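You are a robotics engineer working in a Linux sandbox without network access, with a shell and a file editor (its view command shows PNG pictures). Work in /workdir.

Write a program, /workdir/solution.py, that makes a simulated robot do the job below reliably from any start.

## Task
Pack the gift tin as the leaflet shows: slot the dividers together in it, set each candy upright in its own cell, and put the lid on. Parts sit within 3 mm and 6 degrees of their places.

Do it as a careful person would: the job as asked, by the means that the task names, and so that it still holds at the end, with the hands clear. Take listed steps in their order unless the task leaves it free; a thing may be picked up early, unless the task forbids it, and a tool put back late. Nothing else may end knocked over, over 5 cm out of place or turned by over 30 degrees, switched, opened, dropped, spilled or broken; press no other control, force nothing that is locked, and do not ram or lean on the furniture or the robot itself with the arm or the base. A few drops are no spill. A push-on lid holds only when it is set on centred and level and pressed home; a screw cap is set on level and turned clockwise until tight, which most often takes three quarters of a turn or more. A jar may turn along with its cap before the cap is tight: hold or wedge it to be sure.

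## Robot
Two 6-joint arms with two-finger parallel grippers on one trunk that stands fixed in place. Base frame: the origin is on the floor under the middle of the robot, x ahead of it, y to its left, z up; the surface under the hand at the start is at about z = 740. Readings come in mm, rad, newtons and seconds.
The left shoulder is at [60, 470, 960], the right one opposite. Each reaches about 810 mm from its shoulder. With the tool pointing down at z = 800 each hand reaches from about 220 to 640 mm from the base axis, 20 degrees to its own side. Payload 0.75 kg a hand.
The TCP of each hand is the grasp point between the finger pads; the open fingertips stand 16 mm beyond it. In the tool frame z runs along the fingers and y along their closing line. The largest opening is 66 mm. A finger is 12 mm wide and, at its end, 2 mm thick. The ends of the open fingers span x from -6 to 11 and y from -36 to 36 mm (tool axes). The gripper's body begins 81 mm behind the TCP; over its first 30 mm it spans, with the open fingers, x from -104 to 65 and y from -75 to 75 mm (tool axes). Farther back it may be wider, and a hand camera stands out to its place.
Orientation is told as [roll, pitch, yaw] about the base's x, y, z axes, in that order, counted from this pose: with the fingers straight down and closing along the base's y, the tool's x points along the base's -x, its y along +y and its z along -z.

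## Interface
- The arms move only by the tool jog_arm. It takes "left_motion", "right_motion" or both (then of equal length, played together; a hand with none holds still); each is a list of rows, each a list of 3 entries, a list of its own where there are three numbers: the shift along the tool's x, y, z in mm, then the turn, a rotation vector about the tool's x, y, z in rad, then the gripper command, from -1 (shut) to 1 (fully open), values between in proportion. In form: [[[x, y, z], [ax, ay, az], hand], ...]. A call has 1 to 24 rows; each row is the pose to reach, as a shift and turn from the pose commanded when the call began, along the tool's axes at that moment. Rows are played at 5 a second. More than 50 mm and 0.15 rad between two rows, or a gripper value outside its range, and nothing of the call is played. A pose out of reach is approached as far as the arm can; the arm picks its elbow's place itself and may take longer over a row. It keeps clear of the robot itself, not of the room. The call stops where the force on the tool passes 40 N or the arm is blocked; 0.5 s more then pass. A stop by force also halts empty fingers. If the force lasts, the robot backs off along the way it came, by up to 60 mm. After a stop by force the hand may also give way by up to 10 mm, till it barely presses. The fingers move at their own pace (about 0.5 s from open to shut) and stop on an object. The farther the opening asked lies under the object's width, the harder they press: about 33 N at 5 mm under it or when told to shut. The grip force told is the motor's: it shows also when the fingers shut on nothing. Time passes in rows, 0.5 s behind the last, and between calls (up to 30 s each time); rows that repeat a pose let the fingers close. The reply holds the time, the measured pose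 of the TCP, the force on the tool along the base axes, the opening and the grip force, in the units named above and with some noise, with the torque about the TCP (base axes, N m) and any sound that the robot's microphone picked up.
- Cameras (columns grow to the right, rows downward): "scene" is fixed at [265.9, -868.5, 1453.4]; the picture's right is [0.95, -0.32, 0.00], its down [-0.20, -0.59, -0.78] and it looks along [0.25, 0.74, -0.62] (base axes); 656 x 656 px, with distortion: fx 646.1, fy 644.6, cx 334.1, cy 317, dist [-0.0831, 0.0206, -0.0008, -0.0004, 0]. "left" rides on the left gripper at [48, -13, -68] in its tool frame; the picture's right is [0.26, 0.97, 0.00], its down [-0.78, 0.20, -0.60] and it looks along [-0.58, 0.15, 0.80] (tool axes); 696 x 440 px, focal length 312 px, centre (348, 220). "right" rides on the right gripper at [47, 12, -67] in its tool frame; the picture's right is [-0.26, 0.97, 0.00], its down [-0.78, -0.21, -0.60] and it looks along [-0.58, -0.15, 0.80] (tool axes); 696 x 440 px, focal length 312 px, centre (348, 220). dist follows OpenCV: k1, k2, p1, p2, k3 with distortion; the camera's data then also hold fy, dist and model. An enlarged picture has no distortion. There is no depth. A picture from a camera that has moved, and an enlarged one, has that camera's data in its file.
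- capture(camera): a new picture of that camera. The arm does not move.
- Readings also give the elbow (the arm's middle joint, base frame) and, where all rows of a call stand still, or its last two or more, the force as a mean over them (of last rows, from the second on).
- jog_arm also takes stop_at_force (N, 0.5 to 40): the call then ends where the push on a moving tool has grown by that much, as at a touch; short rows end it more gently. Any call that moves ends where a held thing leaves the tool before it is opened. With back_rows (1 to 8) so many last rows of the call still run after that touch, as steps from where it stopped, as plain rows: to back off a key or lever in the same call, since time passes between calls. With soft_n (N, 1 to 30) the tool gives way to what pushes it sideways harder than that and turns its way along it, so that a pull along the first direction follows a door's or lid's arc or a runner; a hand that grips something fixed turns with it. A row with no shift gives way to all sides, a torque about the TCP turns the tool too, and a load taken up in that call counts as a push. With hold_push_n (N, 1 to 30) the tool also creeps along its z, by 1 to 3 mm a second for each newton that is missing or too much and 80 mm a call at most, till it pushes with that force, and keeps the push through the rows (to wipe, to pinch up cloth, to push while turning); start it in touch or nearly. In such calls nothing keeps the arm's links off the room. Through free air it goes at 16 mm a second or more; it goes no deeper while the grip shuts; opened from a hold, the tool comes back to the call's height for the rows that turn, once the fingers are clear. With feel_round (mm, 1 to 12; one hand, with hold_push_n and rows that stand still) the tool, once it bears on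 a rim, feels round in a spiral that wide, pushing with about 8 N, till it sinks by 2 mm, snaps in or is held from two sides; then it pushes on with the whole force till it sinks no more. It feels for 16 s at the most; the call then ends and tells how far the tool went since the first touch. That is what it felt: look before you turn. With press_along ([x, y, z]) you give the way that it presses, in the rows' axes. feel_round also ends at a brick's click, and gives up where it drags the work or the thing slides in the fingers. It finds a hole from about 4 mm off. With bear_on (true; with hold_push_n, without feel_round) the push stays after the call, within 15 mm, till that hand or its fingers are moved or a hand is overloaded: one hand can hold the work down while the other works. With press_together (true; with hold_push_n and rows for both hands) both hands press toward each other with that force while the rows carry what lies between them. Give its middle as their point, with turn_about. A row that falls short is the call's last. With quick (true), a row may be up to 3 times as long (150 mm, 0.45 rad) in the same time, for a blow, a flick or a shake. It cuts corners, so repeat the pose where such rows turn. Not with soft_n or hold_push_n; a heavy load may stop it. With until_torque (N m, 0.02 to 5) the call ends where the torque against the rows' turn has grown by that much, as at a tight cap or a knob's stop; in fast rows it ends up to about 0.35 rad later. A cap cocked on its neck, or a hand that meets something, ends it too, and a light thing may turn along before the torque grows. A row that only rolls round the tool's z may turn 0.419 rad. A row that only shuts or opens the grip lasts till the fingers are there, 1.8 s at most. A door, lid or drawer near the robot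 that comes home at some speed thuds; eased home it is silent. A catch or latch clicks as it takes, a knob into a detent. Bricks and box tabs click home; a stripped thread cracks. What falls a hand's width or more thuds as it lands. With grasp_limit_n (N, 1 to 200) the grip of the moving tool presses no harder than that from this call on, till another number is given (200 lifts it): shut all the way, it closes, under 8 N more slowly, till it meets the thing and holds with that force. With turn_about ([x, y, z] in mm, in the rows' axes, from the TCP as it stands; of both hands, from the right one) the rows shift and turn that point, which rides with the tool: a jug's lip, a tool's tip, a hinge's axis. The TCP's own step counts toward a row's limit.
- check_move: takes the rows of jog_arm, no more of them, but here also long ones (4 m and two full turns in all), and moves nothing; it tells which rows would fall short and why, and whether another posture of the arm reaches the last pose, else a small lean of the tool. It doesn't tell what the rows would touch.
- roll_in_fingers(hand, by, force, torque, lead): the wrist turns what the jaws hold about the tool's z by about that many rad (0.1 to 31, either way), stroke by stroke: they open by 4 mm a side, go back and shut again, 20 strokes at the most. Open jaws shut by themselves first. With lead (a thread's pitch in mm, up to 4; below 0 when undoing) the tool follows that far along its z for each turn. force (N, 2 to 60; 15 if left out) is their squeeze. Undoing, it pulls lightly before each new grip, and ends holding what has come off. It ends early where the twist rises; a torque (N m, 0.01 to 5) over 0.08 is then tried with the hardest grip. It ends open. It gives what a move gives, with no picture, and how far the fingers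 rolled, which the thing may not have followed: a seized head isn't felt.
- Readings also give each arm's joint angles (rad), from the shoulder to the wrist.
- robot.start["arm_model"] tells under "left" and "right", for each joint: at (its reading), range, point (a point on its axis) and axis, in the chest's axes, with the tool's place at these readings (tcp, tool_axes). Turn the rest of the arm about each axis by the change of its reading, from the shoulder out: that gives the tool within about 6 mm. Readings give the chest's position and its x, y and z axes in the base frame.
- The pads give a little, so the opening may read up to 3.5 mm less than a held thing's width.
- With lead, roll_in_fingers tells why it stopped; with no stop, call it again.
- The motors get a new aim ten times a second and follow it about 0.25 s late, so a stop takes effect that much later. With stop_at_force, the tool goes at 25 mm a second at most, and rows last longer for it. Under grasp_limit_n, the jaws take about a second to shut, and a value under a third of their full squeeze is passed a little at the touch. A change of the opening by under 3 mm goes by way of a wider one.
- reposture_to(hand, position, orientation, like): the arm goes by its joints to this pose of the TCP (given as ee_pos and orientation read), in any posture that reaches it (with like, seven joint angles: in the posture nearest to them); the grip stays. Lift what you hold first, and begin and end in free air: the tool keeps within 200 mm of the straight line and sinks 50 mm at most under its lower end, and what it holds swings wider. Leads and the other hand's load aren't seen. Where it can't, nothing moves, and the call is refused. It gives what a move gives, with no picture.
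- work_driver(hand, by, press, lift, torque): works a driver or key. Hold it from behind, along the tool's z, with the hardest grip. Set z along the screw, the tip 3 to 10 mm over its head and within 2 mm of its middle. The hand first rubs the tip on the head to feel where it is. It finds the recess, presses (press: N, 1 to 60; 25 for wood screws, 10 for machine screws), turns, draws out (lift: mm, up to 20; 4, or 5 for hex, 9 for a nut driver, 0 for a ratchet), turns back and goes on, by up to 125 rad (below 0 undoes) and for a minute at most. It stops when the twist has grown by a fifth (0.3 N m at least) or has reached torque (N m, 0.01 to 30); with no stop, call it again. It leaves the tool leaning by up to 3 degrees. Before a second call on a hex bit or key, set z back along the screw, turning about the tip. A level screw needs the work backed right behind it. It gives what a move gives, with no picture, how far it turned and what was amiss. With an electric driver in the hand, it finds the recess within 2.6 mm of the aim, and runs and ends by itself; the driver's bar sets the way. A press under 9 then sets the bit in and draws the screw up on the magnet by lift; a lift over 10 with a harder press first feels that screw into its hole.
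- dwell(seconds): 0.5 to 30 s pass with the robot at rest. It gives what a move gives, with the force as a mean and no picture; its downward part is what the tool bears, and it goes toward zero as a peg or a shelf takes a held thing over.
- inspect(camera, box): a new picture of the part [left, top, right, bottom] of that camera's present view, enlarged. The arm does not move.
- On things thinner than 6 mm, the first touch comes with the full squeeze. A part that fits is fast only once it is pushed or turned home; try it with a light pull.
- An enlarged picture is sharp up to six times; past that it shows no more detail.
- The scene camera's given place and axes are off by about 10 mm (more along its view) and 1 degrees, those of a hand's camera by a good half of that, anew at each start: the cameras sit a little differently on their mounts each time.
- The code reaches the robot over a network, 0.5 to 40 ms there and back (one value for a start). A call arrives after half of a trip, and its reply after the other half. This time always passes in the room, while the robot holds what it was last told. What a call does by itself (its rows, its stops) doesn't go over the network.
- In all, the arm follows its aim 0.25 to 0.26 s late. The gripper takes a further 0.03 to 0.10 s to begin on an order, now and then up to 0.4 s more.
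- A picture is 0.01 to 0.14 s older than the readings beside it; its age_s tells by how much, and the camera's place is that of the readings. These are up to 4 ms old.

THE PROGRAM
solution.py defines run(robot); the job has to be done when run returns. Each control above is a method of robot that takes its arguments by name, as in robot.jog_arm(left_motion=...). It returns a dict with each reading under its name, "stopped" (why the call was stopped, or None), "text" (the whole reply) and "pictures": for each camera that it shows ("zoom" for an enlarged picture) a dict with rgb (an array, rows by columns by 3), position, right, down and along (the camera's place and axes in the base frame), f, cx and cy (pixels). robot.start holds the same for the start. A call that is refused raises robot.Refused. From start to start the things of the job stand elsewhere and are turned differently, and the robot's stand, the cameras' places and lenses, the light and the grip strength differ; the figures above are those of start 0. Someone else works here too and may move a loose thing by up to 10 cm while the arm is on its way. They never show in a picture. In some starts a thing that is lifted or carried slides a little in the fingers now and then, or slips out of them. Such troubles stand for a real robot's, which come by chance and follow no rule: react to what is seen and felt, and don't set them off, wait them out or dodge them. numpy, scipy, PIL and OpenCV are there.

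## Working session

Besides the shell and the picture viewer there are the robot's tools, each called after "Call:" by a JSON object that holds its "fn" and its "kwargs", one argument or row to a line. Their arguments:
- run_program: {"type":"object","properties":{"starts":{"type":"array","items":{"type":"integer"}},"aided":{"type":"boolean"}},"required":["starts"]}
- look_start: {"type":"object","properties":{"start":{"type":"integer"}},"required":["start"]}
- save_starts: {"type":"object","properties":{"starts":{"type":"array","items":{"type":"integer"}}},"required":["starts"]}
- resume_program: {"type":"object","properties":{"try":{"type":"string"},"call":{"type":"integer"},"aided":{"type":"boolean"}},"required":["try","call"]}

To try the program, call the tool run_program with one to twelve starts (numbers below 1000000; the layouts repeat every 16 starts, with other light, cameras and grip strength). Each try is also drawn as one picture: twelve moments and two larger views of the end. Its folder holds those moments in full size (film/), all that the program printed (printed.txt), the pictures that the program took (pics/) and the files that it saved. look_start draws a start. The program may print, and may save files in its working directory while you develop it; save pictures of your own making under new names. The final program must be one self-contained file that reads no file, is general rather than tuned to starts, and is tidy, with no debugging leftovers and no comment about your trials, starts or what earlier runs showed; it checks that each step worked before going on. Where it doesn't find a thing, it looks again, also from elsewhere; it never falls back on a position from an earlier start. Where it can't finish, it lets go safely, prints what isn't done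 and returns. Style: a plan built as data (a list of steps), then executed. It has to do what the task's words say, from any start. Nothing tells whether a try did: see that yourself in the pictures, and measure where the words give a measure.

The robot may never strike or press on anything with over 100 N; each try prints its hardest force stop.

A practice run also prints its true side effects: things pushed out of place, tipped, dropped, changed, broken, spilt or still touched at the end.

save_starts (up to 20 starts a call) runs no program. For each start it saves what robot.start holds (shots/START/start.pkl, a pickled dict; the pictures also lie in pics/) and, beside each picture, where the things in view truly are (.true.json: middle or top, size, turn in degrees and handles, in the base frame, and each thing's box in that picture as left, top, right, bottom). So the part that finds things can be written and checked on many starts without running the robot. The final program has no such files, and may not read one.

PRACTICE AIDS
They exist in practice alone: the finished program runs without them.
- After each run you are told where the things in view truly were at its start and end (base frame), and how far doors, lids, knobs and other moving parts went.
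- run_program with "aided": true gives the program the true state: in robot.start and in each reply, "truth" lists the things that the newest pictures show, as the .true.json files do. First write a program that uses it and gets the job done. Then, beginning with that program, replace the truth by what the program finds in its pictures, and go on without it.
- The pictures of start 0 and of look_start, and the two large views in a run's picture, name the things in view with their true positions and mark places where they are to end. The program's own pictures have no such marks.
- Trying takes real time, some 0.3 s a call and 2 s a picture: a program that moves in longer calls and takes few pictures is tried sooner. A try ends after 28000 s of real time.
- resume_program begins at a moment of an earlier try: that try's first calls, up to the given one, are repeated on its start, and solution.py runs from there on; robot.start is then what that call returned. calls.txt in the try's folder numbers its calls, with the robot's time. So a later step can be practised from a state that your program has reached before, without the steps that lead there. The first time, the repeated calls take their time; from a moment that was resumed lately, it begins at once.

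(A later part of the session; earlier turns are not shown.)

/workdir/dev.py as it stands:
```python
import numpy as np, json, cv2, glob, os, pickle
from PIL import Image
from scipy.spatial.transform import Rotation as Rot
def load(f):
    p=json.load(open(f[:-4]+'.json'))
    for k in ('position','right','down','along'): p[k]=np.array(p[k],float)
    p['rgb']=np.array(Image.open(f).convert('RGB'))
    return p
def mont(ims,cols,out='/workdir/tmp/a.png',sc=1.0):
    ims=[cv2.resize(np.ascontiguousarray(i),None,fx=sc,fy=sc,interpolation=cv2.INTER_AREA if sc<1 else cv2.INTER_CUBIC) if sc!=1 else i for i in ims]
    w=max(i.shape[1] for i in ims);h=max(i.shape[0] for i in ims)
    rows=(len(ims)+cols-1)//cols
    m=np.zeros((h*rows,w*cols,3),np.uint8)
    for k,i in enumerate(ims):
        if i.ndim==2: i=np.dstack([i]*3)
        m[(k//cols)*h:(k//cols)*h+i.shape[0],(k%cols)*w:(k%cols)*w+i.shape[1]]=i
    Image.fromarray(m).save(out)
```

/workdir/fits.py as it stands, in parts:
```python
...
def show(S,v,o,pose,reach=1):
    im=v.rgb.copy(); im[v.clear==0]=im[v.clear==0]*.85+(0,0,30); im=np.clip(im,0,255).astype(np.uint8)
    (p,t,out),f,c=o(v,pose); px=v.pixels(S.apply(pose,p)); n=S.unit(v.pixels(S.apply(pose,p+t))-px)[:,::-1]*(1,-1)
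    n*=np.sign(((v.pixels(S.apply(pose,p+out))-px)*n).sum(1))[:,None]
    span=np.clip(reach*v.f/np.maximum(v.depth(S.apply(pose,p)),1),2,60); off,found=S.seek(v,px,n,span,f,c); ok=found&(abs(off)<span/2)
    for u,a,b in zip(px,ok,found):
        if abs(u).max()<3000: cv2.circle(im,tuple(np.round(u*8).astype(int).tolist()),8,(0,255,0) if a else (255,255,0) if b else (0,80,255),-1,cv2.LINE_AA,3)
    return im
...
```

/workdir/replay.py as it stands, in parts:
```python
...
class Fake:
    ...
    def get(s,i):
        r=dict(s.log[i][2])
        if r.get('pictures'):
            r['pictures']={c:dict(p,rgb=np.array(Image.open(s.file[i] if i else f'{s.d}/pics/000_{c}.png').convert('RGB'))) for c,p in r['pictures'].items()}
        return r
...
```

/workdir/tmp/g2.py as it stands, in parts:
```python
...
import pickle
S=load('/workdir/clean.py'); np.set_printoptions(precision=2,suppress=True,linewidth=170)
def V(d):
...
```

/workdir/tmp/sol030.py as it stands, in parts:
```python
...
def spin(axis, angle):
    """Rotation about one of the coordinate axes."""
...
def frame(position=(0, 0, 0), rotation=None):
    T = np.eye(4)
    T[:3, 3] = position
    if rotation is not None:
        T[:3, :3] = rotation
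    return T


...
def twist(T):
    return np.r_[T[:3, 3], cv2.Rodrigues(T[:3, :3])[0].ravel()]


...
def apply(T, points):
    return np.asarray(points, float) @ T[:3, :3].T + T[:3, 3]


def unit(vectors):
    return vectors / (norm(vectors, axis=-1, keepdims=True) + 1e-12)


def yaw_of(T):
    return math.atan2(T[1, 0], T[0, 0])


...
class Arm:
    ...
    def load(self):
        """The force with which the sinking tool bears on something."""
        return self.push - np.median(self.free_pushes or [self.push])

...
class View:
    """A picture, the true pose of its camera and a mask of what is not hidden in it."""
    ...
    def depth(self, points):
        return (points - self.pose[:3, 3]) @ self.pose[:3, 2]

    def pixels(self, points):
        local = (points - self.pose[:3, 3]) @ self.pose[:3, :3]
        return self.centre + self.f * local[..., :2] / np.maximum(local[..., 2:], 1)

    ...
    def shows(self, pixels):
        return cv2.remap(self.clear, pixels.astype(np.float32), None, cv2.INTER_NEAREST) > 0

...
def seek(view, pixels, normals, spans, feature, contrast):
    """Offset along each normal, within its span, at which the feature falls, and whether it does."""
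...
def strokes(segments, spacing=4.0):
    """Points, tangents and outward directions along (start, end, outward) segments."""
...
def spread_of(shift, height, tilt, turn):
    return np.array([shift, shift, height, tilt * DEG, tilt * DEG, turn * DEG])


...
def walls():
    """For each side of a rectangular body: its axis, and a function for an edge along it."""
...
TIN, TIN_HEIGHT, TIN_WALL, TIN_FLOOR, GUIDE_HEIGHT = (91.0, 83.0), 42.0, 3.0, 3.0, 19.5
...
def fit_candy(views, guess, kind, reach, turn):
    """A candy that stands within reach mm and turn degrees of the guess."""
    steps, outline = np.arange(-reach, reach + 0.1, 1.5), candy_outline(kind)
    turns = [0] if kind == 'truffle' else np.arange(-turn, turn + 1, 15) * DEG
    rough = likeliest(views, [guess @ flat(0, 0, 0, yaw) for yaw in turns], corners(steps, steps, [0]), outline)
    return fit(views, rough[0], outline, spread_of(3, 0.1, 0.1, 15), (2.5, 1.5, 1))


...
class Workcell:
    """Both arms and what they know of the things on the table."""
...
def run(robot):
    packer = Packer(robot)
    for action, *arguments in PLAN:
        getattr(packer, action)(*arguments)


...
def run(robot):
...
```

```bash
cd /workdir && cat replay.py | head -40; cat > tmp/collect.py <<'E'
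"""replay runs with the code they ran with; pickle all final fits with views (uint8) and truth"""
import sys; sys.path.insert(0,'/workdir')
from fits import *
import pickle,glob
for d in sorted(glob.glob('/workdir/runs/'+sys.argv[2]+'_*'))[int(sys.argv[3])::2]:
    S=load(sys.argv[1]); out=[]; L=pickle.load(open(d+'/log.pkl','rb'))
    def pk(v): 
        s=dict(v.__dict__); s['rgb']=v.rgb.astype(np.uint8); return s
    last={}
    of=S.fit
    def fit(views,g,o,*a,**k):
        r=of(views,g,o,*a,**k); last['v']=views; return r
    S.fit=fit
    oF=S.FIT
    def FIT(w,s,g):
        import inspect; fr=inspect.stack()[1].frame.f_locals; P=fr['self']
        part=fr.get('part')
        out.append(dict(what=w,call=S.REC.n,view=pk(last['v'][0]),guess=g,pose=s.pose,matched=s.matched,insight=s.in_sight,truth=S.REC.truth,kind=part.kind if part else 'tin',packed=bool(part and part.packed),doubt=fr.get('doubt'),
          tin=P.tin.pose,parts=[(p.kind,p.pose,p.place) for p in P.parts],held=P.held and P.held.part.kind))
    S.FIT=FIT
    shots=[]; ofp=S.Workcell.find_parts
    def fp(self,sh):
        ofp(self,sh); T={}
        for n,k,r in L[max(0,S.REC.n-36):S.REC.n+1]:
            for t in r.get('truth') or []: T[(t['name'],tuple(np.round(t['centre'])))]=t
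        shots.append(dict(call=S.REC.n,views=[pk(v) for a,v in sh],truth=list(T.values()),parts=[(p.kind,p.pose,p.place) for p in self.parts]))
    S.Workcell.find_parts=fp
    fk=Fake(d,10**9); os.chdir('/workdir/tmp')
    try:
        with contextlib.redirect_stdout(io.StringIO()): S.run(fk)
    except Done: pass
    os.makedirs('/workdir/data',exist_ok=True); pickle.dump((out,shots),open('/workdir/data/'+os.path.basename(d)+'.pkl','wb')); print(os.path.basename(d),len(out),len(shots),fk.i,len(L),flush=True)
E
(python tmp/collect.py tmp/sol030.py 030 0 > tmp/o0.txt 2>&1 & python tmp/collect.py tmp/sol030.py 030 1 > tmp/o1.txt 2>&1; wait); tail -n 8 tmp/o0.txt tmp/o1.txt; du -sh data; df -h /workdir | tail -1
```

```text
import pickle,glob,numpy as np
from PIL import Image
class Done(BaseException): pass
class Fake:
    replay=True
    class Refused(Exception): pass
    def __init__(s,d,stop=10**9):
        s.d=d; s.log=pickle.load(open(d+'/log.pkl','rb')); s.i=0; s.stop=stop
        fs=sorted((f for f in glob.glob(d+'/pics/*.png') if not f.split('/')[-1].startswith('000_')),key=lambda f:int(f.split('/')[-1].split('_')[0]))
        s.file=dict(zip([i for i,(n,a,r) in enumerate(s.log) if i and r.get('pictures')],fs))
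        s.start=s.get(0)
    def get(s,i):
        r=dict(s.log[i][2])
        if r.get('pictures'):
            r['pictures']={c:dict(p,rgb=np.array(Image.open(s.file[i] if i else f'{s.d}/pics/000_{c}.png').convert('RGB'))) for c,p in r['pictures'].items()}
        return r
    def __getattr__(s,name):
        def call(**k):
            # skips or repeats moves so that the pictures stay in step
            if s.i+1>=min(len(s.log),s.stop): raise Done()
            if name in('capture','inspect'):
                s.i+=1
                while s.log[s.i][0] not in('capture','inspect'):
                    s.i+=1
                    if s.i>=len(s.log): raise Done()
                return s.get(s.i)
            if s.log[s.i+1][0] in('capture','inspect'):
                j=s.i
                while s.log[j][0] in('capture','inspect'): j-=1
                return s.log[j][2]
            s.i+=1
            return s.get(s.i)
        return call
==> tmp/o0.txt <==
    S=load(sys.argv[1]); out=[]; L=pickle.load(open(d+'/log.pkl','rb'))
  File "/workdir/fits.py", line 7, in load
    sp=importlib.util.spec_from_file_location('S',path); S=importlib.util.module_from_spec(sp); sys.modules['S']=S; sp.loader.exec_module(S); return S
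                                                                                                                    ~~~~~~~~~~~~~~~~~~~~~^^^
  File "<frozen importlib._bootstrap_external>", line 1019, in exec_module
  File "<frozen importlib._bootstrap_external>", line 1156, in get_code
  File "<frozen importlib._bootstrap_external>", line 1214, in get_data
FileNotFoundError: [Errno 2] No such file or directory: '/workdir/tmp/tmp/sol030.py'

==> tmp/o1.txt <==
    S=load(sys.argv[1]); out=[]; L=pickle.load(open(d+'/log.pkl','rb'))
  File "/workdir/fits.py", line 7, in load
    sp=importlib.util.spec_from_file_location('S',path); S=importlib.util.module_from_spec(sp); sys.modules['S']=S; sp.loader.exec_module(S); return S
                                                                                                                    ~~~~~~~~~~~~~~~~~~~~~^^^
  File "<frozen importlib._bootstrap_external>", line 1019, in exec_module
  File "<frozen importlib._bootstrap_external>", line 1156, in get_code
  File "<frozen importlib._bootstrap_external>", line 1214, in get_data
FileNotFoundError: [Errno 2] No such file or directory: '/workdir/tmp/tmp/sol030.py'
292M	data
/dev/vda        252G  5.1G   77G   7% /
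```

```bash
cd /workdir && (python tmp/collect.py /workdir/tmp/sol030.py 030 0 > tmp/o0.txt 2>&1 & python tmp/collect.py /workdir/tmp/sol030.py 030 1 > tmp/o1.txt 2>&1; wait); cat tmp/o0.txt tmp/o1.txt | tail -14
cat > ds.py <<'E'
import sys; sys.path.insert(0,'/workdir')
from fits import *
import pickle,glob
np.set_printoptions(precision=2,suppress=True,linewidth=170)
S=load('/workdir/clean.py'); K=np.array([1,1,1,57.3,57.3,57.3])
def V(d):
    v=S.View.__new__(S.View); v.__dict__.update(d); v.rgb=v.rgb.astype(np.float32); return v
def data(pat='0*'):
    for f in sorted(glob.glob('/workdir/data/'+pat+'.pkl')):
        o,s=pickle.load(open(f,'rb')); yield os.path.basename(f)[:-4],o,s
def crop(im,v,p,r=30,size=174):
    c=v.pixels(p[None])[0]; h=r*v.f/v.depth(p[None])[0]; M=np.array([[size/2/h,0,size/2-c[0]*size/2/h],[0,size/2/h,size/2-c[1]*size/2/h]])
    return cv2.warpAffine(im,M,(size,size),flags=cv2.INTER_CUBIC)
def label(im,t):
    im=np.ascontiguousarray(im); cv2.putText(im,t,(2,12),0,0.42,(255,255,0),1,cv2.LINE_AA); return im
E
cat > tmp/c1.py <<'E'
import sys; sys.path.insert(0,'/workdir')
from ds import *
ims=[]
for n,o,s in data('030*'):
    for e in o:
        if e['kind']=='chocolate':
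            v=V(e['view']); ims.append(label(crop(v.rgb.astype(np.uint8),v,S.apply(e['pose'],(0,0,24)),26),'%s %d %s %.2f'%(n[-2:],e['call'],e['what'][0]+'p'*e['packed'],e['matched']/max(1,e['insight']))))
print(len(ims)); mont(ims[:64],8)
E
python tmp/c1.py
```

```text
030_start20 86 3 924 925
030_start22 124 3 1198 1199
030_start24 4 3 249 250
030_start26 42 3 600 601
030_start28 94 3 1050 1051
030_start30 49 3 714 715
030_start21 67 3 820 821
030_start23 52 3 713 714
030_start25 39 3 1207 1208
030_start27 20 3 448 449
030_start29 62 3 764 765
030_start31 54 3 745 746
57
```

View /workdir/tmp/a.png

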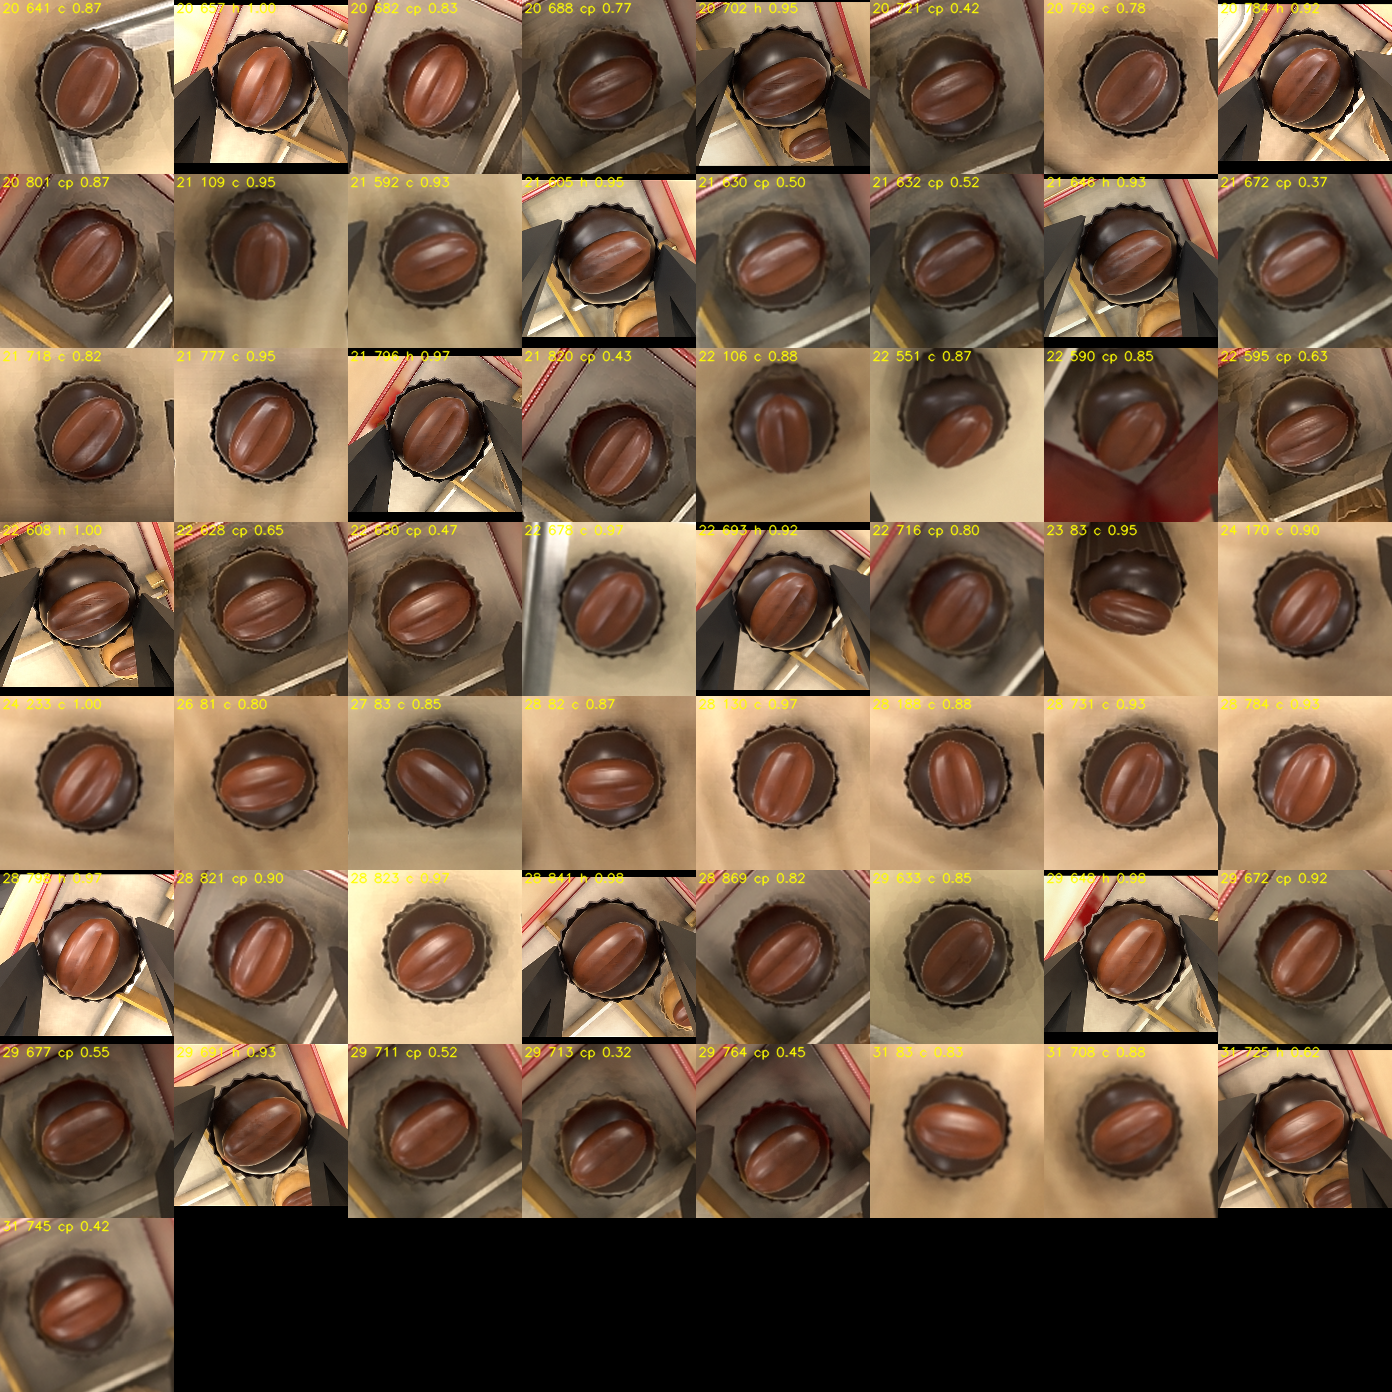

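```bash
cd /workdir && cat > tmp/c2.py <<'E'
import sys; sys.path.insert(0,'/workdir')
from ds import *
NAME={'praline':'pecan praline','chocolate':'pecan chocolate','divinity':'divinity candy','truffle':'foil truffle'}
E=[dict(e,run=n[-2:],v=V(e['view'])) for n,o,s in data('030*') for e in o if e['kind'] in NAME]
def err(e,pose):
    T=[t for t in e['truth'] if t['name']==NAME[e['kind']]]
    if not T: return None
    t=min(T,key=lambda t:np.linalg.norm(np.array(t['centre'][:2])-e['guess'][:2,3]))
    if np.linalg.norm(np.array(t['centre'][:2])-e['guess'][:2,3])>20: return None
    yaw=(np.degrees(S.yaw_of(pose))-t['yaw']+90)%180-90; c=S.apply(pose,(0,0,15))[:2]; d=c-t['centre'][:2]
    tin=[t for t in e['truth'] if t['name']=='gift tin']
    if e['packed'] and tin: d=d-(e['tin'][:2,3]-tin[0]['centre'][:2])
    return np.r_[d,yaw*(e['kind']!='truffle')]
oo=S.candy_outline
def test(kind,feat,con,show=False):
    S.candy_outline=(lambda k:(lambda v,p:(oo(k)(v,p)[0],feat,con))) if feat else oo
    R=[]
    for e in E:
        if e['kind']!=kind: continue
        r=S.fit_candy([e['v']],e['guess'],kind,*((6,15) if e['what']=='held' else (12,30))); x=err(e,r.pose)
        if x is None: continue
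        R.append([r.share,np.hypot(*x[:2]),abs(x[2]),e['packed']])
        if show and (r.share<.7 or abs(x[2])>3 or (e['packed'] and R[-1][1]>1.8)): print('   ',e['run'],e['call'],e['what'],e['packed'],round(r.share,2),x)
    R=np.array(R); p=R[:,3]>0
    return 'n%d share min %.2f p10 %.2f | yaw rms %.1f max %.1f | packed pos rms %.2f max %.1f'%(len(R),R[:,0].min(),np.percentile(R[:,0],10),np.sqrt((R[:,2]**2).mean()),R[:,2].max(),np.sqrt((R[p,1]**2).mean()),R[p,1].max())
if __name__=='__main__':
    F={'old':(None,0),'R-G':(lambda c:(c[...,0]-c[...,1])/255,.035),'R-B':(lambda c:(c[...,0]-c[...,2])/255,.04),'w300':(lambda c:(c[...,0]-c[...,1])/(c.sum(-1)+300),.02),
       '2R-G-B':(lambda c:(2*c[...,0]-c[...,1]-c[...,2])/255,.07),'1.3R-G':(lambda c:(1.3*c[...,0]-c[...,1])/255,.05),'R-B/':(lambda c:(c[...,0]-c[...,2])/(c.sum(-1)+300),.025),'R-B6':(lambda c:(c[...,0]-c[...,2])/255,.06)}
    for k,(f,c) in F.items(): print(k,test('chocolate',f,c))
    for k in ('praline','divinity','truffle'): print(k,test(k,None,0,True))
E
python tmp/c2.py
```

```text
old n57 share min 0.32 p10 0.46 | yaw rms 10.2 max 43.6 | packed pos rms 3.13 max 7.3
R-G n57 share min 0.48 p10 0.75 | yaw rms 1.7 max 4.1 | packed pos rms 1.66 max 3.6
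R-B n57 share min 0.27 p10 0.73 | yaw rms 4.7 max 33.2 | packed pos rms 1.67 max 3.6
w300 n57 share min 0.50 p10 0.74 | yaw rms 1.5 max 3.7 | packed pos rms 1.73 max 4.0
2R-G-B n57 share min 0.57 p10 0.78 | yaw rms 1.6 max 4.0 | packed pos rms 1.67 max 3.6
1.3R-G n57 share min 0.05 p10 0.70 | yaw rms 3.6 max 24.3 | packed pos rms 1.63 max 3.5
R-B/ n57 share min 0.43 p10 0.69 | yaw rms 2.0 max 9.4 | packed pos rms 1.68 max 3.9
R-B6 n57 share min 0.15 p10 0.65 | yaw rms 4.8 max 33.7 | packed pos rms 1.69 max 3.6
    20 618 held False 0.67 [-2.63 -1.29 -2.4 ]
    21 135 praline False 0.78 [-5.4   0.23 -3.45]
    23 468 held False 0.75 [-3.08 -2.42  3.36]
    23 600 praline False 0.78 [-3.97 -0.65  3.86]
    23 644 praline True 1.0 [-3.42 -2.45  0.53]
    23 659 held False 0.52 [-6.18 -0.18  1.34]
    23 675 held False 0.72 [-7.75 -0.09 -5.43]
    23 704 praline True 1.0 [3.25 0.24 0.61]
    27 107 praline False 0.8 [5.7  1.4  3.93]
    28 603 praline True 1.0 [ 0.57  3.52 -0.77]
    30 511 held False 0.57 [ 5.74 -3.65  1.39]
praline n123 share min 0.52 p10 0.82 | yaw rms 1.2 max 5.4 | packed pos rms 1.32 max 4.2
    22 800 divinity True 0.9 [ 2.87 -0.83  1.46]
divinity n23 share min 0.90 p10 0.97 | yaw rms 0.9 max 1.6 | packed pos rms 1.41 max 3.0
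    20 882 truffle False 0.57 [-4.26 -3.71  0.  ]
    22 846 truffle False 0.65 [-0.68  2.79  0.  ]
    30 168 truffle False 0.67 [ 8.37 -4.5   0.  ]
truffle n12 share min 0.57 p10 0.65 | yaw rms 0.0 max 0.0 | packed pos rms 0.90 max 1.2
```

```bash
cd /workdir && cat > tmp/c3.py <<'E'
import sys; sys.path.insert(0,'/workdir/tmp')
from c2 import *
for k,(f,c) in {'R-G.025':(lambda c:(c[...,0]-c[...,1])/255,.025),'2RGB.05':(lambda c:(2*c[...,0]-c[...,1]-c[...,2])/255,.05),'1.5':(lambda c:(c[...,0]-.75*c[...,1]-.25*c[...,2])/255,.025),'w400':(lambda c:(c[...,0]-.75*c[...,1]-.25*c[...,2])/(c.sum(-1)+500),.012)}.items(): print(k,test('chocolate',f,c,k=='w400'))
E
python tmp/c3.py
cat > place.py <<'E'
import glob,re,sys,numpy as np
rows=[]
for d in sorted(glob.glob('/workdir/runs/'+sys.argv[1]+'_*')):
    cur=None
    for l in open(d+'/notes.txt'):
        l=l.replace('[',' ').replace(']',' '); w=l.split()
        if '==' in w and 'pack' in w: cell=(float(w[-2]),float(w[-1]))
        if len(w)>2 and w[1]=='transfer': cur=dict(run=d[-2:],arm=w[2][0],kind=w[3],lean=int(w[w.index('lean')+1]),q3=float(w[w.index('lean')+4]),call=int(w[0]))
        if cur is None or len(w)<3: continue
        if w[1]=='put' : cur['put']=np.array(w[-7:],float)
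        if w[1]=='hover': cur['hover']=np.array(w[-6:],float)
        if w[1]=='fit' and w[2]=='held': cur['held']=np.array(w[-6:],float)
        if w[1]=='~trim': cur['n']=cur.get('n',-1)+1; cur['trim']=np.array(w[2:8],float)
        if w[1]=='TRUE' and cur['kind'] in('praline','chocolate','divinity','truffle') and 'put' in cur and 'true' not in cur:
            for m in re.finditer(r'(\w+) +(-?\d) +(-?\d) \((\S+) (\S+) z(\S+) y(\S+) t(\S+)\)',l):
                if (float(m[2]),float(m[3]))==cell and m[1] not in('long','shor'): cur['true']=np.array(m.groups()[3:],float); cur['cell']=cell; rows.append(cur)
        if w[1]=='sits' and 'true' in cur and 'sits' not in cur: cur['sits']=np.array(w[-6:],float)
np.set_printoptions(precision=1,suppress=True,linewidth=200)
e=np.array([np.hypot(*r['true'][:2]) for r in rows]); print(len(e),'true err: rms %.2f'%np.sqrt((e**2).mean()),'pct',np.percentile(e,[50,80,90,95,100]),'put rms %.2f'%np.sqrt(np.mean([r['put'][0]**2+r['put'][1]**2 for r in rows])),'trim steps',np.bincount([max(0,r.get('n',0)) for r in rows]))
for r,x in zip(rows,e):
    s=r.get('sits')
    if x>2.2 or (r['kind']!='truffle' and abs(r['true'][3])>3) or (s is not None and np.hypot(*s[:2])>2): print(r['run'],r['call'],r['arm'],r['kind'][:4],r['cell'],'lean',r['lean'],'q3',r['q3'],'true',r['true'][[0,1,3]],'sits',s[[0,1,5]] if s is not None else '','put',r['put'][[0,1,2,6]],'held',r.get('held',np.zeros(6))[:2],'hov',r.get('hover',np.zeros(6))[:3])
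E
python place.py 030
```

```text
R-G.025 n57 share min 0.65 p10 0.81 | yaw rms 1.6 max 4.2 | packed pos rms 1.65 max 3.5
2RGB.05 n57 share min 0.45 p10 0.81 | yaw rms 1.5 max 4.1 | packed pos rms 1.67 max 3.5
1.5 n57 share min 0.52 p10 0.81 | yaw rms 1.5 max 4.1 | packed pos rms 1.66 max 3.5
    21 109 chocolate False 0.95 [-5.4   3.85  3.11]
    21 592 chocolate False 0.85 [-2.88  1.59 -3.93]
    21 630 chocolate True 0.9 [ 2.83  0.16 -0.17]
    21 632 chocolate True 0.83 [ 2.68 -0.01 -0.43]
    21 672 chocolate True 0.78 [ 1.86  0.47 -0.69]
    22 595 chocolate True 0.98 [-2.09 -3.1  -0.9 ]
    29 713 chocolate True 0.95 [ 2.07 -0.76 -0.53]
    31 725 held False 0.68 [-2.82  0.5   2.02]
    31 745 chocolate True 0.82 [-0.46 -1.2  -3.67]
w400 n57 share min 0.68 p10 0.80 | yaw rms 1.5 max 3.9 | packed pos rms 1.66 max 3.7
58 true err: rms 1.92 pct [1.2 2.3 2.9 3.2 5.8] put rms 0.95 trim steps [ 3 12  5  6  7  2 23]
20 639 r choc (1.0, 1.0) lean -20 q3 0.97 true [ 2.  -2.4 -3. ] sits [-1.2  2.5 -1.6] put [-1.  -1.1  1.9  4.2] held [-0.   0.4] hov [ 0.1 -0.1 -0.6]
21 541 r pral (1.0, -1.0) lean -20 q3 0.97 true [ 2.2 -0.5  1. ] sits [-1.2  0.6 -0.2] put [-1.3  0.5  3.4  1.5] held [-0.  0.] hov [ 0. -0. -0.]
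21 587 l choc (1.0, 1.0) lean -20 q3 1.2 true [-1.4  1.8  1. ] sits [-0.3  0.9 -5.3] put [1.1 0.8 0.  4. ] held [-0.1  0.3] hov [ 0.6 -0.5  1.3]
22 549 r choc (1.0, 1.0) lean 20 q3 1.0 true [-2.8 -1.3  2. ] sits [-3.1 -1.4  1.2] put [0.  1.7 2.2 3.8] held [0. 0.] hov [-0. -0. -0.]
22 590 l choc (1.0, 1.0) lean -10 q3 1.0 true [-1.7  0.7  1. ] sits [-2.  -0.1  0.7] put [-0.3  0.2  0.4  7.8] held [-0.3 -0.2] hov [-0.1 -0.3  0.1]
22 676 r choc (-1.0, -1.0) lean -20 q3 1.05 true [-1.3 -2.6  1. ] sits [-0.5 -1.1 -2.6] put [-0.7 -0.5  0.5 -0.5] held [-0.3 -0.1] hov [0. 0. 0.]
22 752 r divi (0.0, -1.0) lean 30 q3 1.37 true [-5.8  0.5 -2. ] sits [-3.9 -0.4 -1.5] put [-0.6  0.   0.5  0.5] held [0. 0.] hov [ 0.9 -0.2  1.1]
23 597 r pral (1.0, 0.0) lean 30 q3 1.27 true [ 3.4  1.8 -5. ] sits [ 2.9  2.  -6.5] put [ 0.8  0.8  2.4 -0.5] held [0. 0.] hov [1.  0.8 0.6]
23 639 l pral (1.0, 0.0) lean -10 q3 1.11 true [ 2.3 -1.1  4. ] sits [ 2.5 -1.8  4.3] put [0.6 0.2 5.8 4.4] held [-1.2  0.1] hov [-0.  0.  0.]
28 558 r pral (-1.0, 0.0) lean 0 q3 1.11 true [ 4.5 -0.2  0. ] sits [-4.4  0.4 -0.1] put [-1.4  0.5 -0.3  0.4] held [0.2 0.1] hov [ 0.  -0.2  0.1]
28 681 l pral (1.0, -1.0) lean 30 q3 1.37 true [-2.2  0.3  2. ] sits [-1.7 -0.1  2.3] put [-0.2  0.1  0.7 -0.4] held [0. 0.] hov [0. 0. 0.]
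29 631 r choc (1.0, 1.0) lean -20 q3 0.94 true [-2.1  2.2  0. ] sits [ 2.4 -2.4  0.7] put [ 2.5 -0.7 -0.8 -0.5] held [0.3 0.2] hov [ 0. -0.  0.]
29 672 l choc (1.0, 1.0) lean -20 q3 1.0 true [ 2.5 -1.   0. ] sits [ -2.6   1.2 -11.1] put [ 0.1 -0.1  2.5  3.3] held [0.7 0.7] hov [-0.  0.  0.]
30 491 r pral (-1.0, 1.0) lean -20 q3 1.07 true [ 1.6  1.7 -2. ] sits [-1.2 -0.1 -1.3] put [-0.   0.5  5.   2.8] held [ 1.  -0.8] hov [-0.7 -0.3  1.2]
30 618 r pral (1.0, -1.0) lean -20 q3 0.95 true [ 0.4 -2.8 -1. ] sits [-1.  -0.1 -0.7] put [-0.5  0.5 -0.7  4.5] held [0.1 0.2] hov [0.5 1.  0.2]
31 658 r pral (1.0, -1.0) lean -10 q3 0.72 true [-2.7 -0.7  0. ] sits [-1.9 -0.   0.2] put [ 0.6  0.4 -0.2  8.1] held [-0.  0.] hov [-1.  -0.6  0.6]
```

```bash
cd /workdir && cat > tmp/t1.py <<'E'
import glob,re,sys,numpy as np,pickle
sys.path.insert(0,'/workdir'); import clean as C
n=0
for d in sorted(glob.glob('/workdir/runs/030_*')):
    L=pickle.load(open(d+'/log.pkl','rb')); seq=[]
    for l in open(d+'/notes.txt'):
        w=l.replace('[',' ').replace(']',' ').split()
        if len(w)>2 and w[1]=='transfer': side=w[2]; kind=w[3]; lean=w[w.index('lean')+1]; q3=w[w.index('lean')+4]
        if len(w)>2 and w[1] in('~trim','~trimmed'):
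            r=L[int(w[0])][2]; b=r[side+'_joint angles'][0]; e=np.array(w[2:5],float)@C.spin(2,b); seq.append('%s(%.1f %.1f %.1f|%.0f)'%('=' if w[1]=='~trimmed' else '',*e,r[side+'_wrist_force'][2]))
            if w[1]=='~trimmed':
                if len(seq)>7 and kind[0] in 'pcdt':
                    n+=1
                    if n%2: print(d[-2:],w[0],kind[:4],lean,q3,''.join(seq))
                seq=[]
        elif len(w)>1 and w[1]=='put': seq=[]
E
python tmp/t1.py; cat > tmp/c4.py <<'E'
import sys; sys.path.insert(0,'/workdir')
from ds import *
want={'22':(716,904,765),'30':(663,),'28':(597,),'20':(682,)}
ims=[]
for n,o,s in data('030*'):
    for c in want.get(n[-2:],()):
        e=min((e for e in o if e['what']=='tin'),key=lambda e:abs(e['call']-c)); v=V(e['view']); print(n,e['call'],e['matched'],e['insight'],S.twist(S.inv(e['guess'])@e['pose'])*K)
        ims.append(label(show(S,v,S.tin_outline,e['pose'],1.5),n+' %d'%e['call']))
mont(ims,2)
E
python tmp/c4.py
```

```text
20 497 pral -10 1.3 (-0.6 0.3 -1.9|4)(-0.8 0.3 -1.8|6)(-0.8 0.3 -1.9|4)(-0.7 0.2 -1.9|5)(1.0 0.2 -2.1|3)(0.9 0.1 -2.0|5)(0.8 0.1 -2.0|4)=(0.1 -0.5 -1.7|9)
20 678 choc -20 0.97 (1.6 0.5 -2.1|2)(0.8 -0.3 -2.0|1)(0.7 -0.4 -2.0|0)(0.7 0.1 -2.0|-0)(0.6 0.0 -2.1|0)(-1.8 0.3 -2.8|1)(-1.1 0.1 -2.0|2)=(-1.2 -0.0 -1.9|5)
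20 916 truf -20 1.38 (0.6 0.2 -1.2|3)(0.4 -0.3 -1.1|3)(0.6 -0.4 -1.1|3)(-0.8 -0.9 -1.5|-0)(-0.8 -0.6 -1.4|1)(-0.3 -0.5 -1.2|2)(-0.2 -0.4 -1.1|4)=(-0.0 -0.3 -1.1|5)
21 626 choc -20 1.2 (-0.1 -1.8 -0.4|1)(0.1 -1.1 0.0|2)(0.1 -1.0 0.0|1)(0.2 -0.5 0.1|3)(0.5 -0.4 0.0|3)(0.5 -0.1 -0.1|2)(0.5 0.1 -0.1|2)=(0.4 0.9 -0.1|6)
22 433 pral -20 1.1 (-1.6 -0.6 -0.6|2)(-1.1 -0.9 0.0|6)(0.4 -1.1 -0.2|3)(0.6 -1.1 -0.1|6)(0.4 -1.1 -0.1|6)(0.3 -1.0 -0.1|4)(0.3 -1.0 -0.1|2)=(0.1 0.2 -0.1|3)
22 713 choc -20 1.05 (1.2 0.6 -0.8|0)(1.2 -1.0 -0.7|1)(-1.0 -0.5 0.1|2)(-0.9 -0.7 0.0|1)(-0.8 -0.6 0.1|1)(0.9 -0.6 -0.6|-1)(0.8 -0.5 -0.6|0)=(0.7 -0.4 -0.5|1)
22 882 truf -20 1.4 (0.8 0.3 -0.5|4)(0.1 -0.7 -0.4|4)(0.1 -0.7 -0.4|4)(0.0 -0.8 -0.4|5)(0.0 -0.8 -0.4|4)(0.2 -0.8 -0.4|4)(1.0 -0.3 -0.2|4)=(0.3 1.2 -0.5|4)
23 697 pral -10 1.11 (0.4 -0.9 -5.8|5)(-0.0 0.9 -5.9|6)(-0.1 1.0 -5.9|6)(-0.3 0.7 -6.0|3)(-0.5 0.4 -5.9|3)(-0.5 0.4 -5.9|4)(-0.5 0.4 -5.9|5)=(-0.6 0.3 -5.8|6)
28 723 pral 30 1.37 (-1.5 -2.9 -0.8|2)(-0.4 -0.7 -0.9|1)(-0.6 -0.2 -1.1|0)(0.1 0.6 -1.7|1)(0.2 0.8 -1.7|1)(0.2 0.7 -1.6|1)(0.4 0.8 -1.2|-0)=(0.2 0.2 -0.7|2)
28 905 divi -10 1.1 (1.9 0.5 -1.2|1)(0.5 0.2 -1.3|0)(-0.4 0.7 -2.0|0)(-0.6 0.6 -2.1|-0)(-0.8 0.2 -2.1|0)(-0.8 0.0 -1.8|0)(-0.6 0.0 -1.5|1)=(0.2 -0.3 -0.9|0)
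29 628 pral -20 0.94 (2.0 0.0 -0.1|1)(1.5 -0.6 -0.2|1)(-0.2 -0.7 -0.7|1)(-0.5 -0.8 -0.8|0)(-0.6 -0.4 -0.9|0)(-0.8 -0.3 -0.7|2)(-1.1 -0.3 -0.4|-0)=(-0.7 -0.8 0.2|1)
30 568 pral -10 1.08 (1.1 -0.4 -2.1|2)(0.5 -0.4 0.2|6)(0.4 -0.4 0.1|3)(0.4 -0.4 0.1|0)(0.3 -0.5 -0.0|1)(-0.3 -0.0 0.2|4)(-0.3 0.1 0.2|3)=(-0.5 0.0 0.3|7)
030_start20 682 46 59 [-0.28  2.34 -0.05 -0.   -0.18  0.75]
030_start22 716 22 49 [-0.84  1.81 -0.1  -0.06 -0.01 -0.16]
030_start22 904 13 15 [ 0.48  0.    0.02 -0.    0.02  0.12]
030_start22 765 5 9 [ 0.04 -0.04  0.04  0.    0.02  0.03]
030_start28 598 91 107 [-2.93 -0.11 -0.16 -0.14 -0.   -0.12]
030_start30 667 44 47 [-0.04 -0.27 -0.38  0.04 -0.13 -0.04]
```

View /workdir/tmp/a.png

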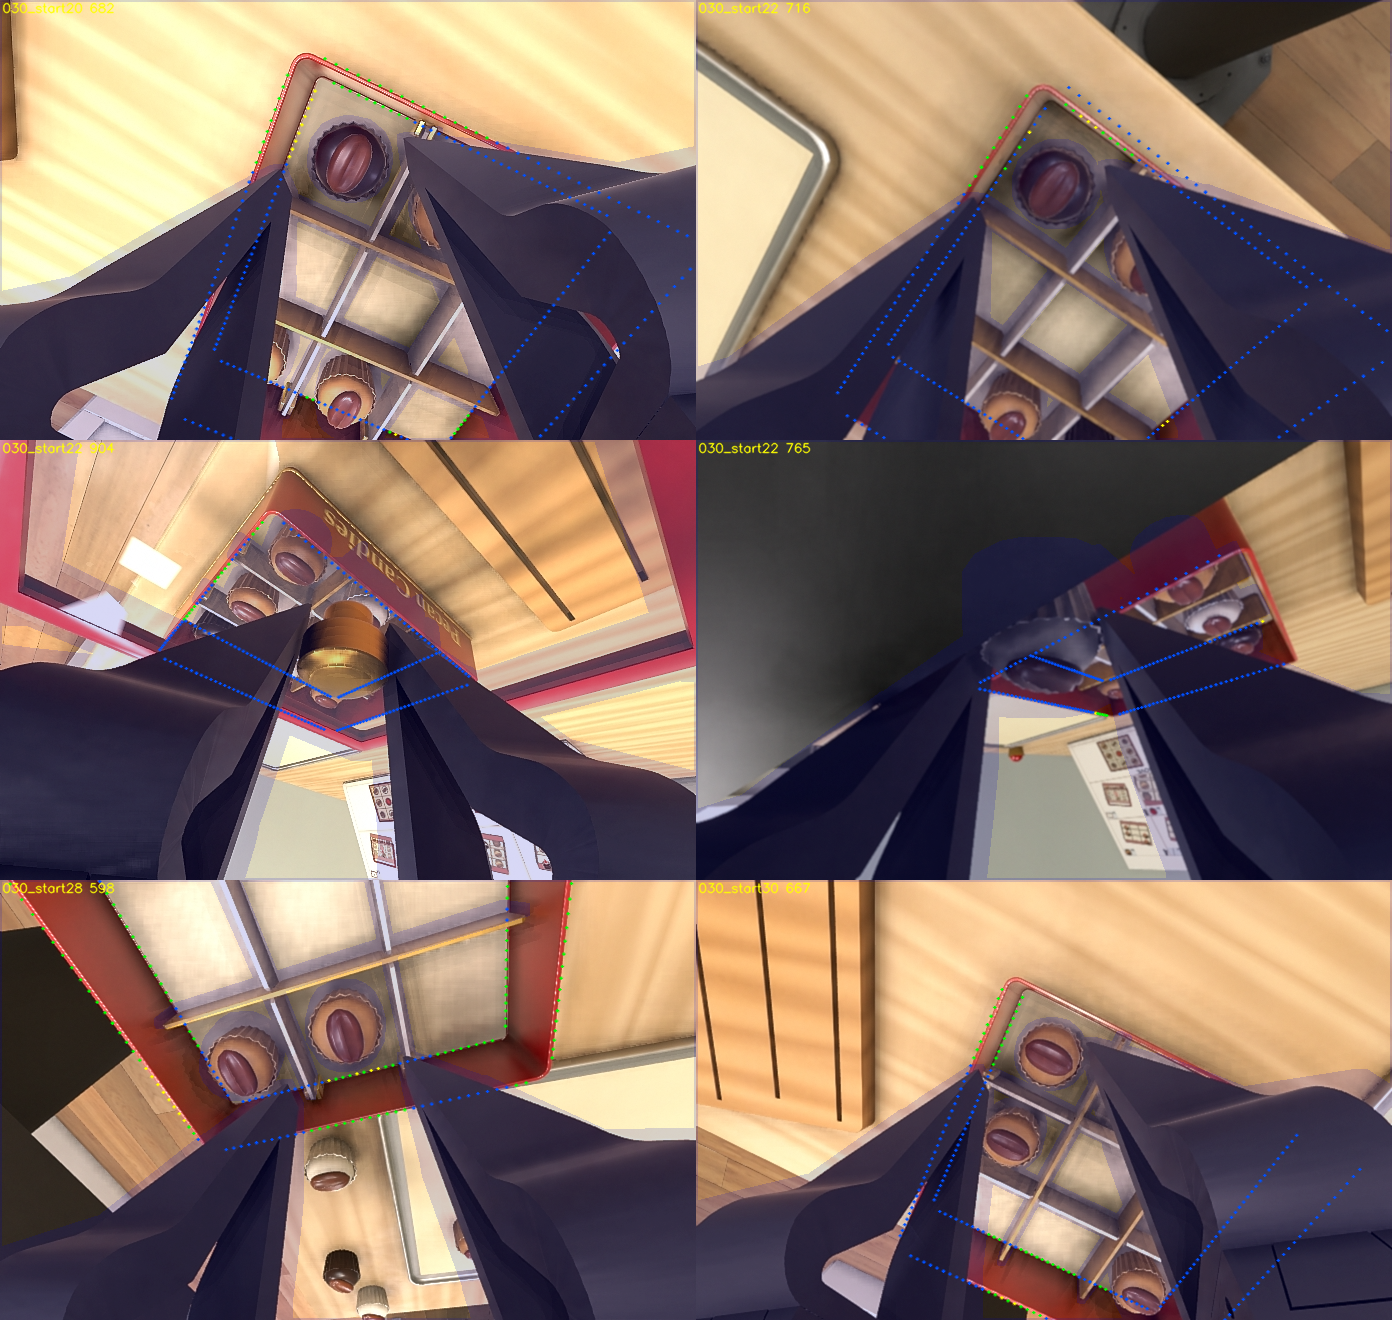

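```bash
cd /workdir && cat > tmp/c5.py <<'E'
import sys; sys.path.insert(0,'/workdir')
from ds import *
import collections
def rg(c): return (c[...,0]-c[...,1])/255
def mix(c): return (c[...,0]-2*c[...,1]+c[...,2])/(c.sum(-1)+300)
FE={'red':(S.redness,.05),'mix':(mix,.03)}
R=collections.defaultdict(list); bins=[-90,-45,-30,-20,-10,-3,3,10,20,30,45,90]; nv=0
for n,o,s in data('030*'):
    if n[-2:]=='25': continue
    for e in o:
        if e['what']!='tin' or e['matched']<60 or e['matched']<.8*e['insight']: continue
        v=V(e['view']); p=S.fit([v],e['pose'],S.tin_outline,S.spread_of(4,4,2,2),(2,1.5)).pose; eye=(S.inv(p)@v.pose)[:3,3]; nv+=1
        for axis,sign,edge in S.walls():
            out,L=S.TIN[axis],S.TIN[1-axis]-10
            g=np.degrees(np.arctan2(sign*eye[axis]-out+1.5,eye[2]-42))
            for nm,seg in (('outer',edge(out,42,L,1)),('inner',edge(out-3,42,L,-1)),('floor',edge(out-3.3,4,L,-1)),('foot',edge(out,1,L,1))):
                if (nm=='floor' and g>-3) or (nm=='foot' and g<3): continue
                pts,t,ow=S.strokes([seg]); W=S.apply(p,pts); px=v.pixels(W); nr=S.unit(v.pixels(S.apply(p,pts+t))-px)[:,::-1]*(1,-1)
                nr*=np.sign(((v.pixels(S.apply(p,pts+ow))-px)*nr).sum(1))[:,None]; sc=v.f/np.maximum(v.depth(W),1); sh=v.shows(px[None])[0]
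                if nm=='floor':
                    at=pts+(eye-pts)*(42-pts[:,2:])/(eye[2]-pts[:,2:]); sh&=(abs(at[:,:2])<np.subtract(S.TIN,4)).all(1)
                for fn,(f,c) in FE.items():
                    off,fd=S.seek(v,px,nr,np.clip(2.5*sc,2,60),f,c); R[nm,fn,np.digitize(g,bins)].append(np.c_[fd,off/sc][sh])
print(nv); print(' '*10,*['%16s'%f'{a}..{b}' for a,b in zip(bins,bins[1:])],sep='')
for nm in('outer','inner','floor','foot'):
    for fn in FE:
        row=[]
        for b in range(1,len(bins)):
            x=np.vstack(R[nm,fn,b]) if R[nm,fn,b] else np.zeros((0,2))
            if len(x)<30 or x[:,0].sum()<5: row.append(' '*16); continue
            d=x[x[:,0]>0,1]; m=np.median(d); row.append(' %3.0f%% %5.2f %4.2f'%(100*x[:,0].mean(),m,np.percentile(abs(d-m),80)))
        print('%-10s'%(nm+' '+fn),*row,sep='')
E
python tmp/c5.py
```

```text
155
                  -90..-45        -45..-30        -30..-20        -20..-10         -10..-3           -3..3           3..10          10..20          20..30          30..45          45..90
outer red   98% -0.03 0.30  99% -0.05 0.16  99% -0.08 0.17  98% -0.04 0.10  98% -0.04 0.11  95% -0.43 0.77  95% -1.20 0.16  98% -1.14 0.24                                                
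outer mix   98% -0.03 0.29  99% -0.05 0.16  99% -0.07 0.16  98% -0.04 0.10  98% -0.05 0.12  95% -0.44 0.75  95% -1.20 0.17  97% -1.17 0.25                                                
inner red   44% -0.55 0.96  64% -0.93 0.64  92% -1.08 0.36  98% -1.10 0.28  98% -1.13 0.22  96% -0.26 0.90  98% -0.01 0.19  98% -0.01 0.14                                                
inner mix   27% -0.90 0.66  54% -1.14 0.53  87% -1.14 0.32  98% -1.12 0.29  98% -1.13 0.23  97% -0.36 0.90  98% -0.01 0.19  99% -0.02 0.15                                                
floor red   96% -0.07 0.42  94% -0.15 0.46  95% -0.14 0.43  95% -0.14 0.46  90% -0.17 0.28                                                                                                
floor mix   95% -0.07 0.43  94% -0.15 0.45  95% -0.14 0.42  94% -0.14 0.45  82% -0.16 0.27                                                                                                
foot red                                                                                                    71% -1.36 0.64  83% -2.29 0.51                                                
foot mix                                                                                                    71% -1.41 0.63  80% -2.29 0.49                                                
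```

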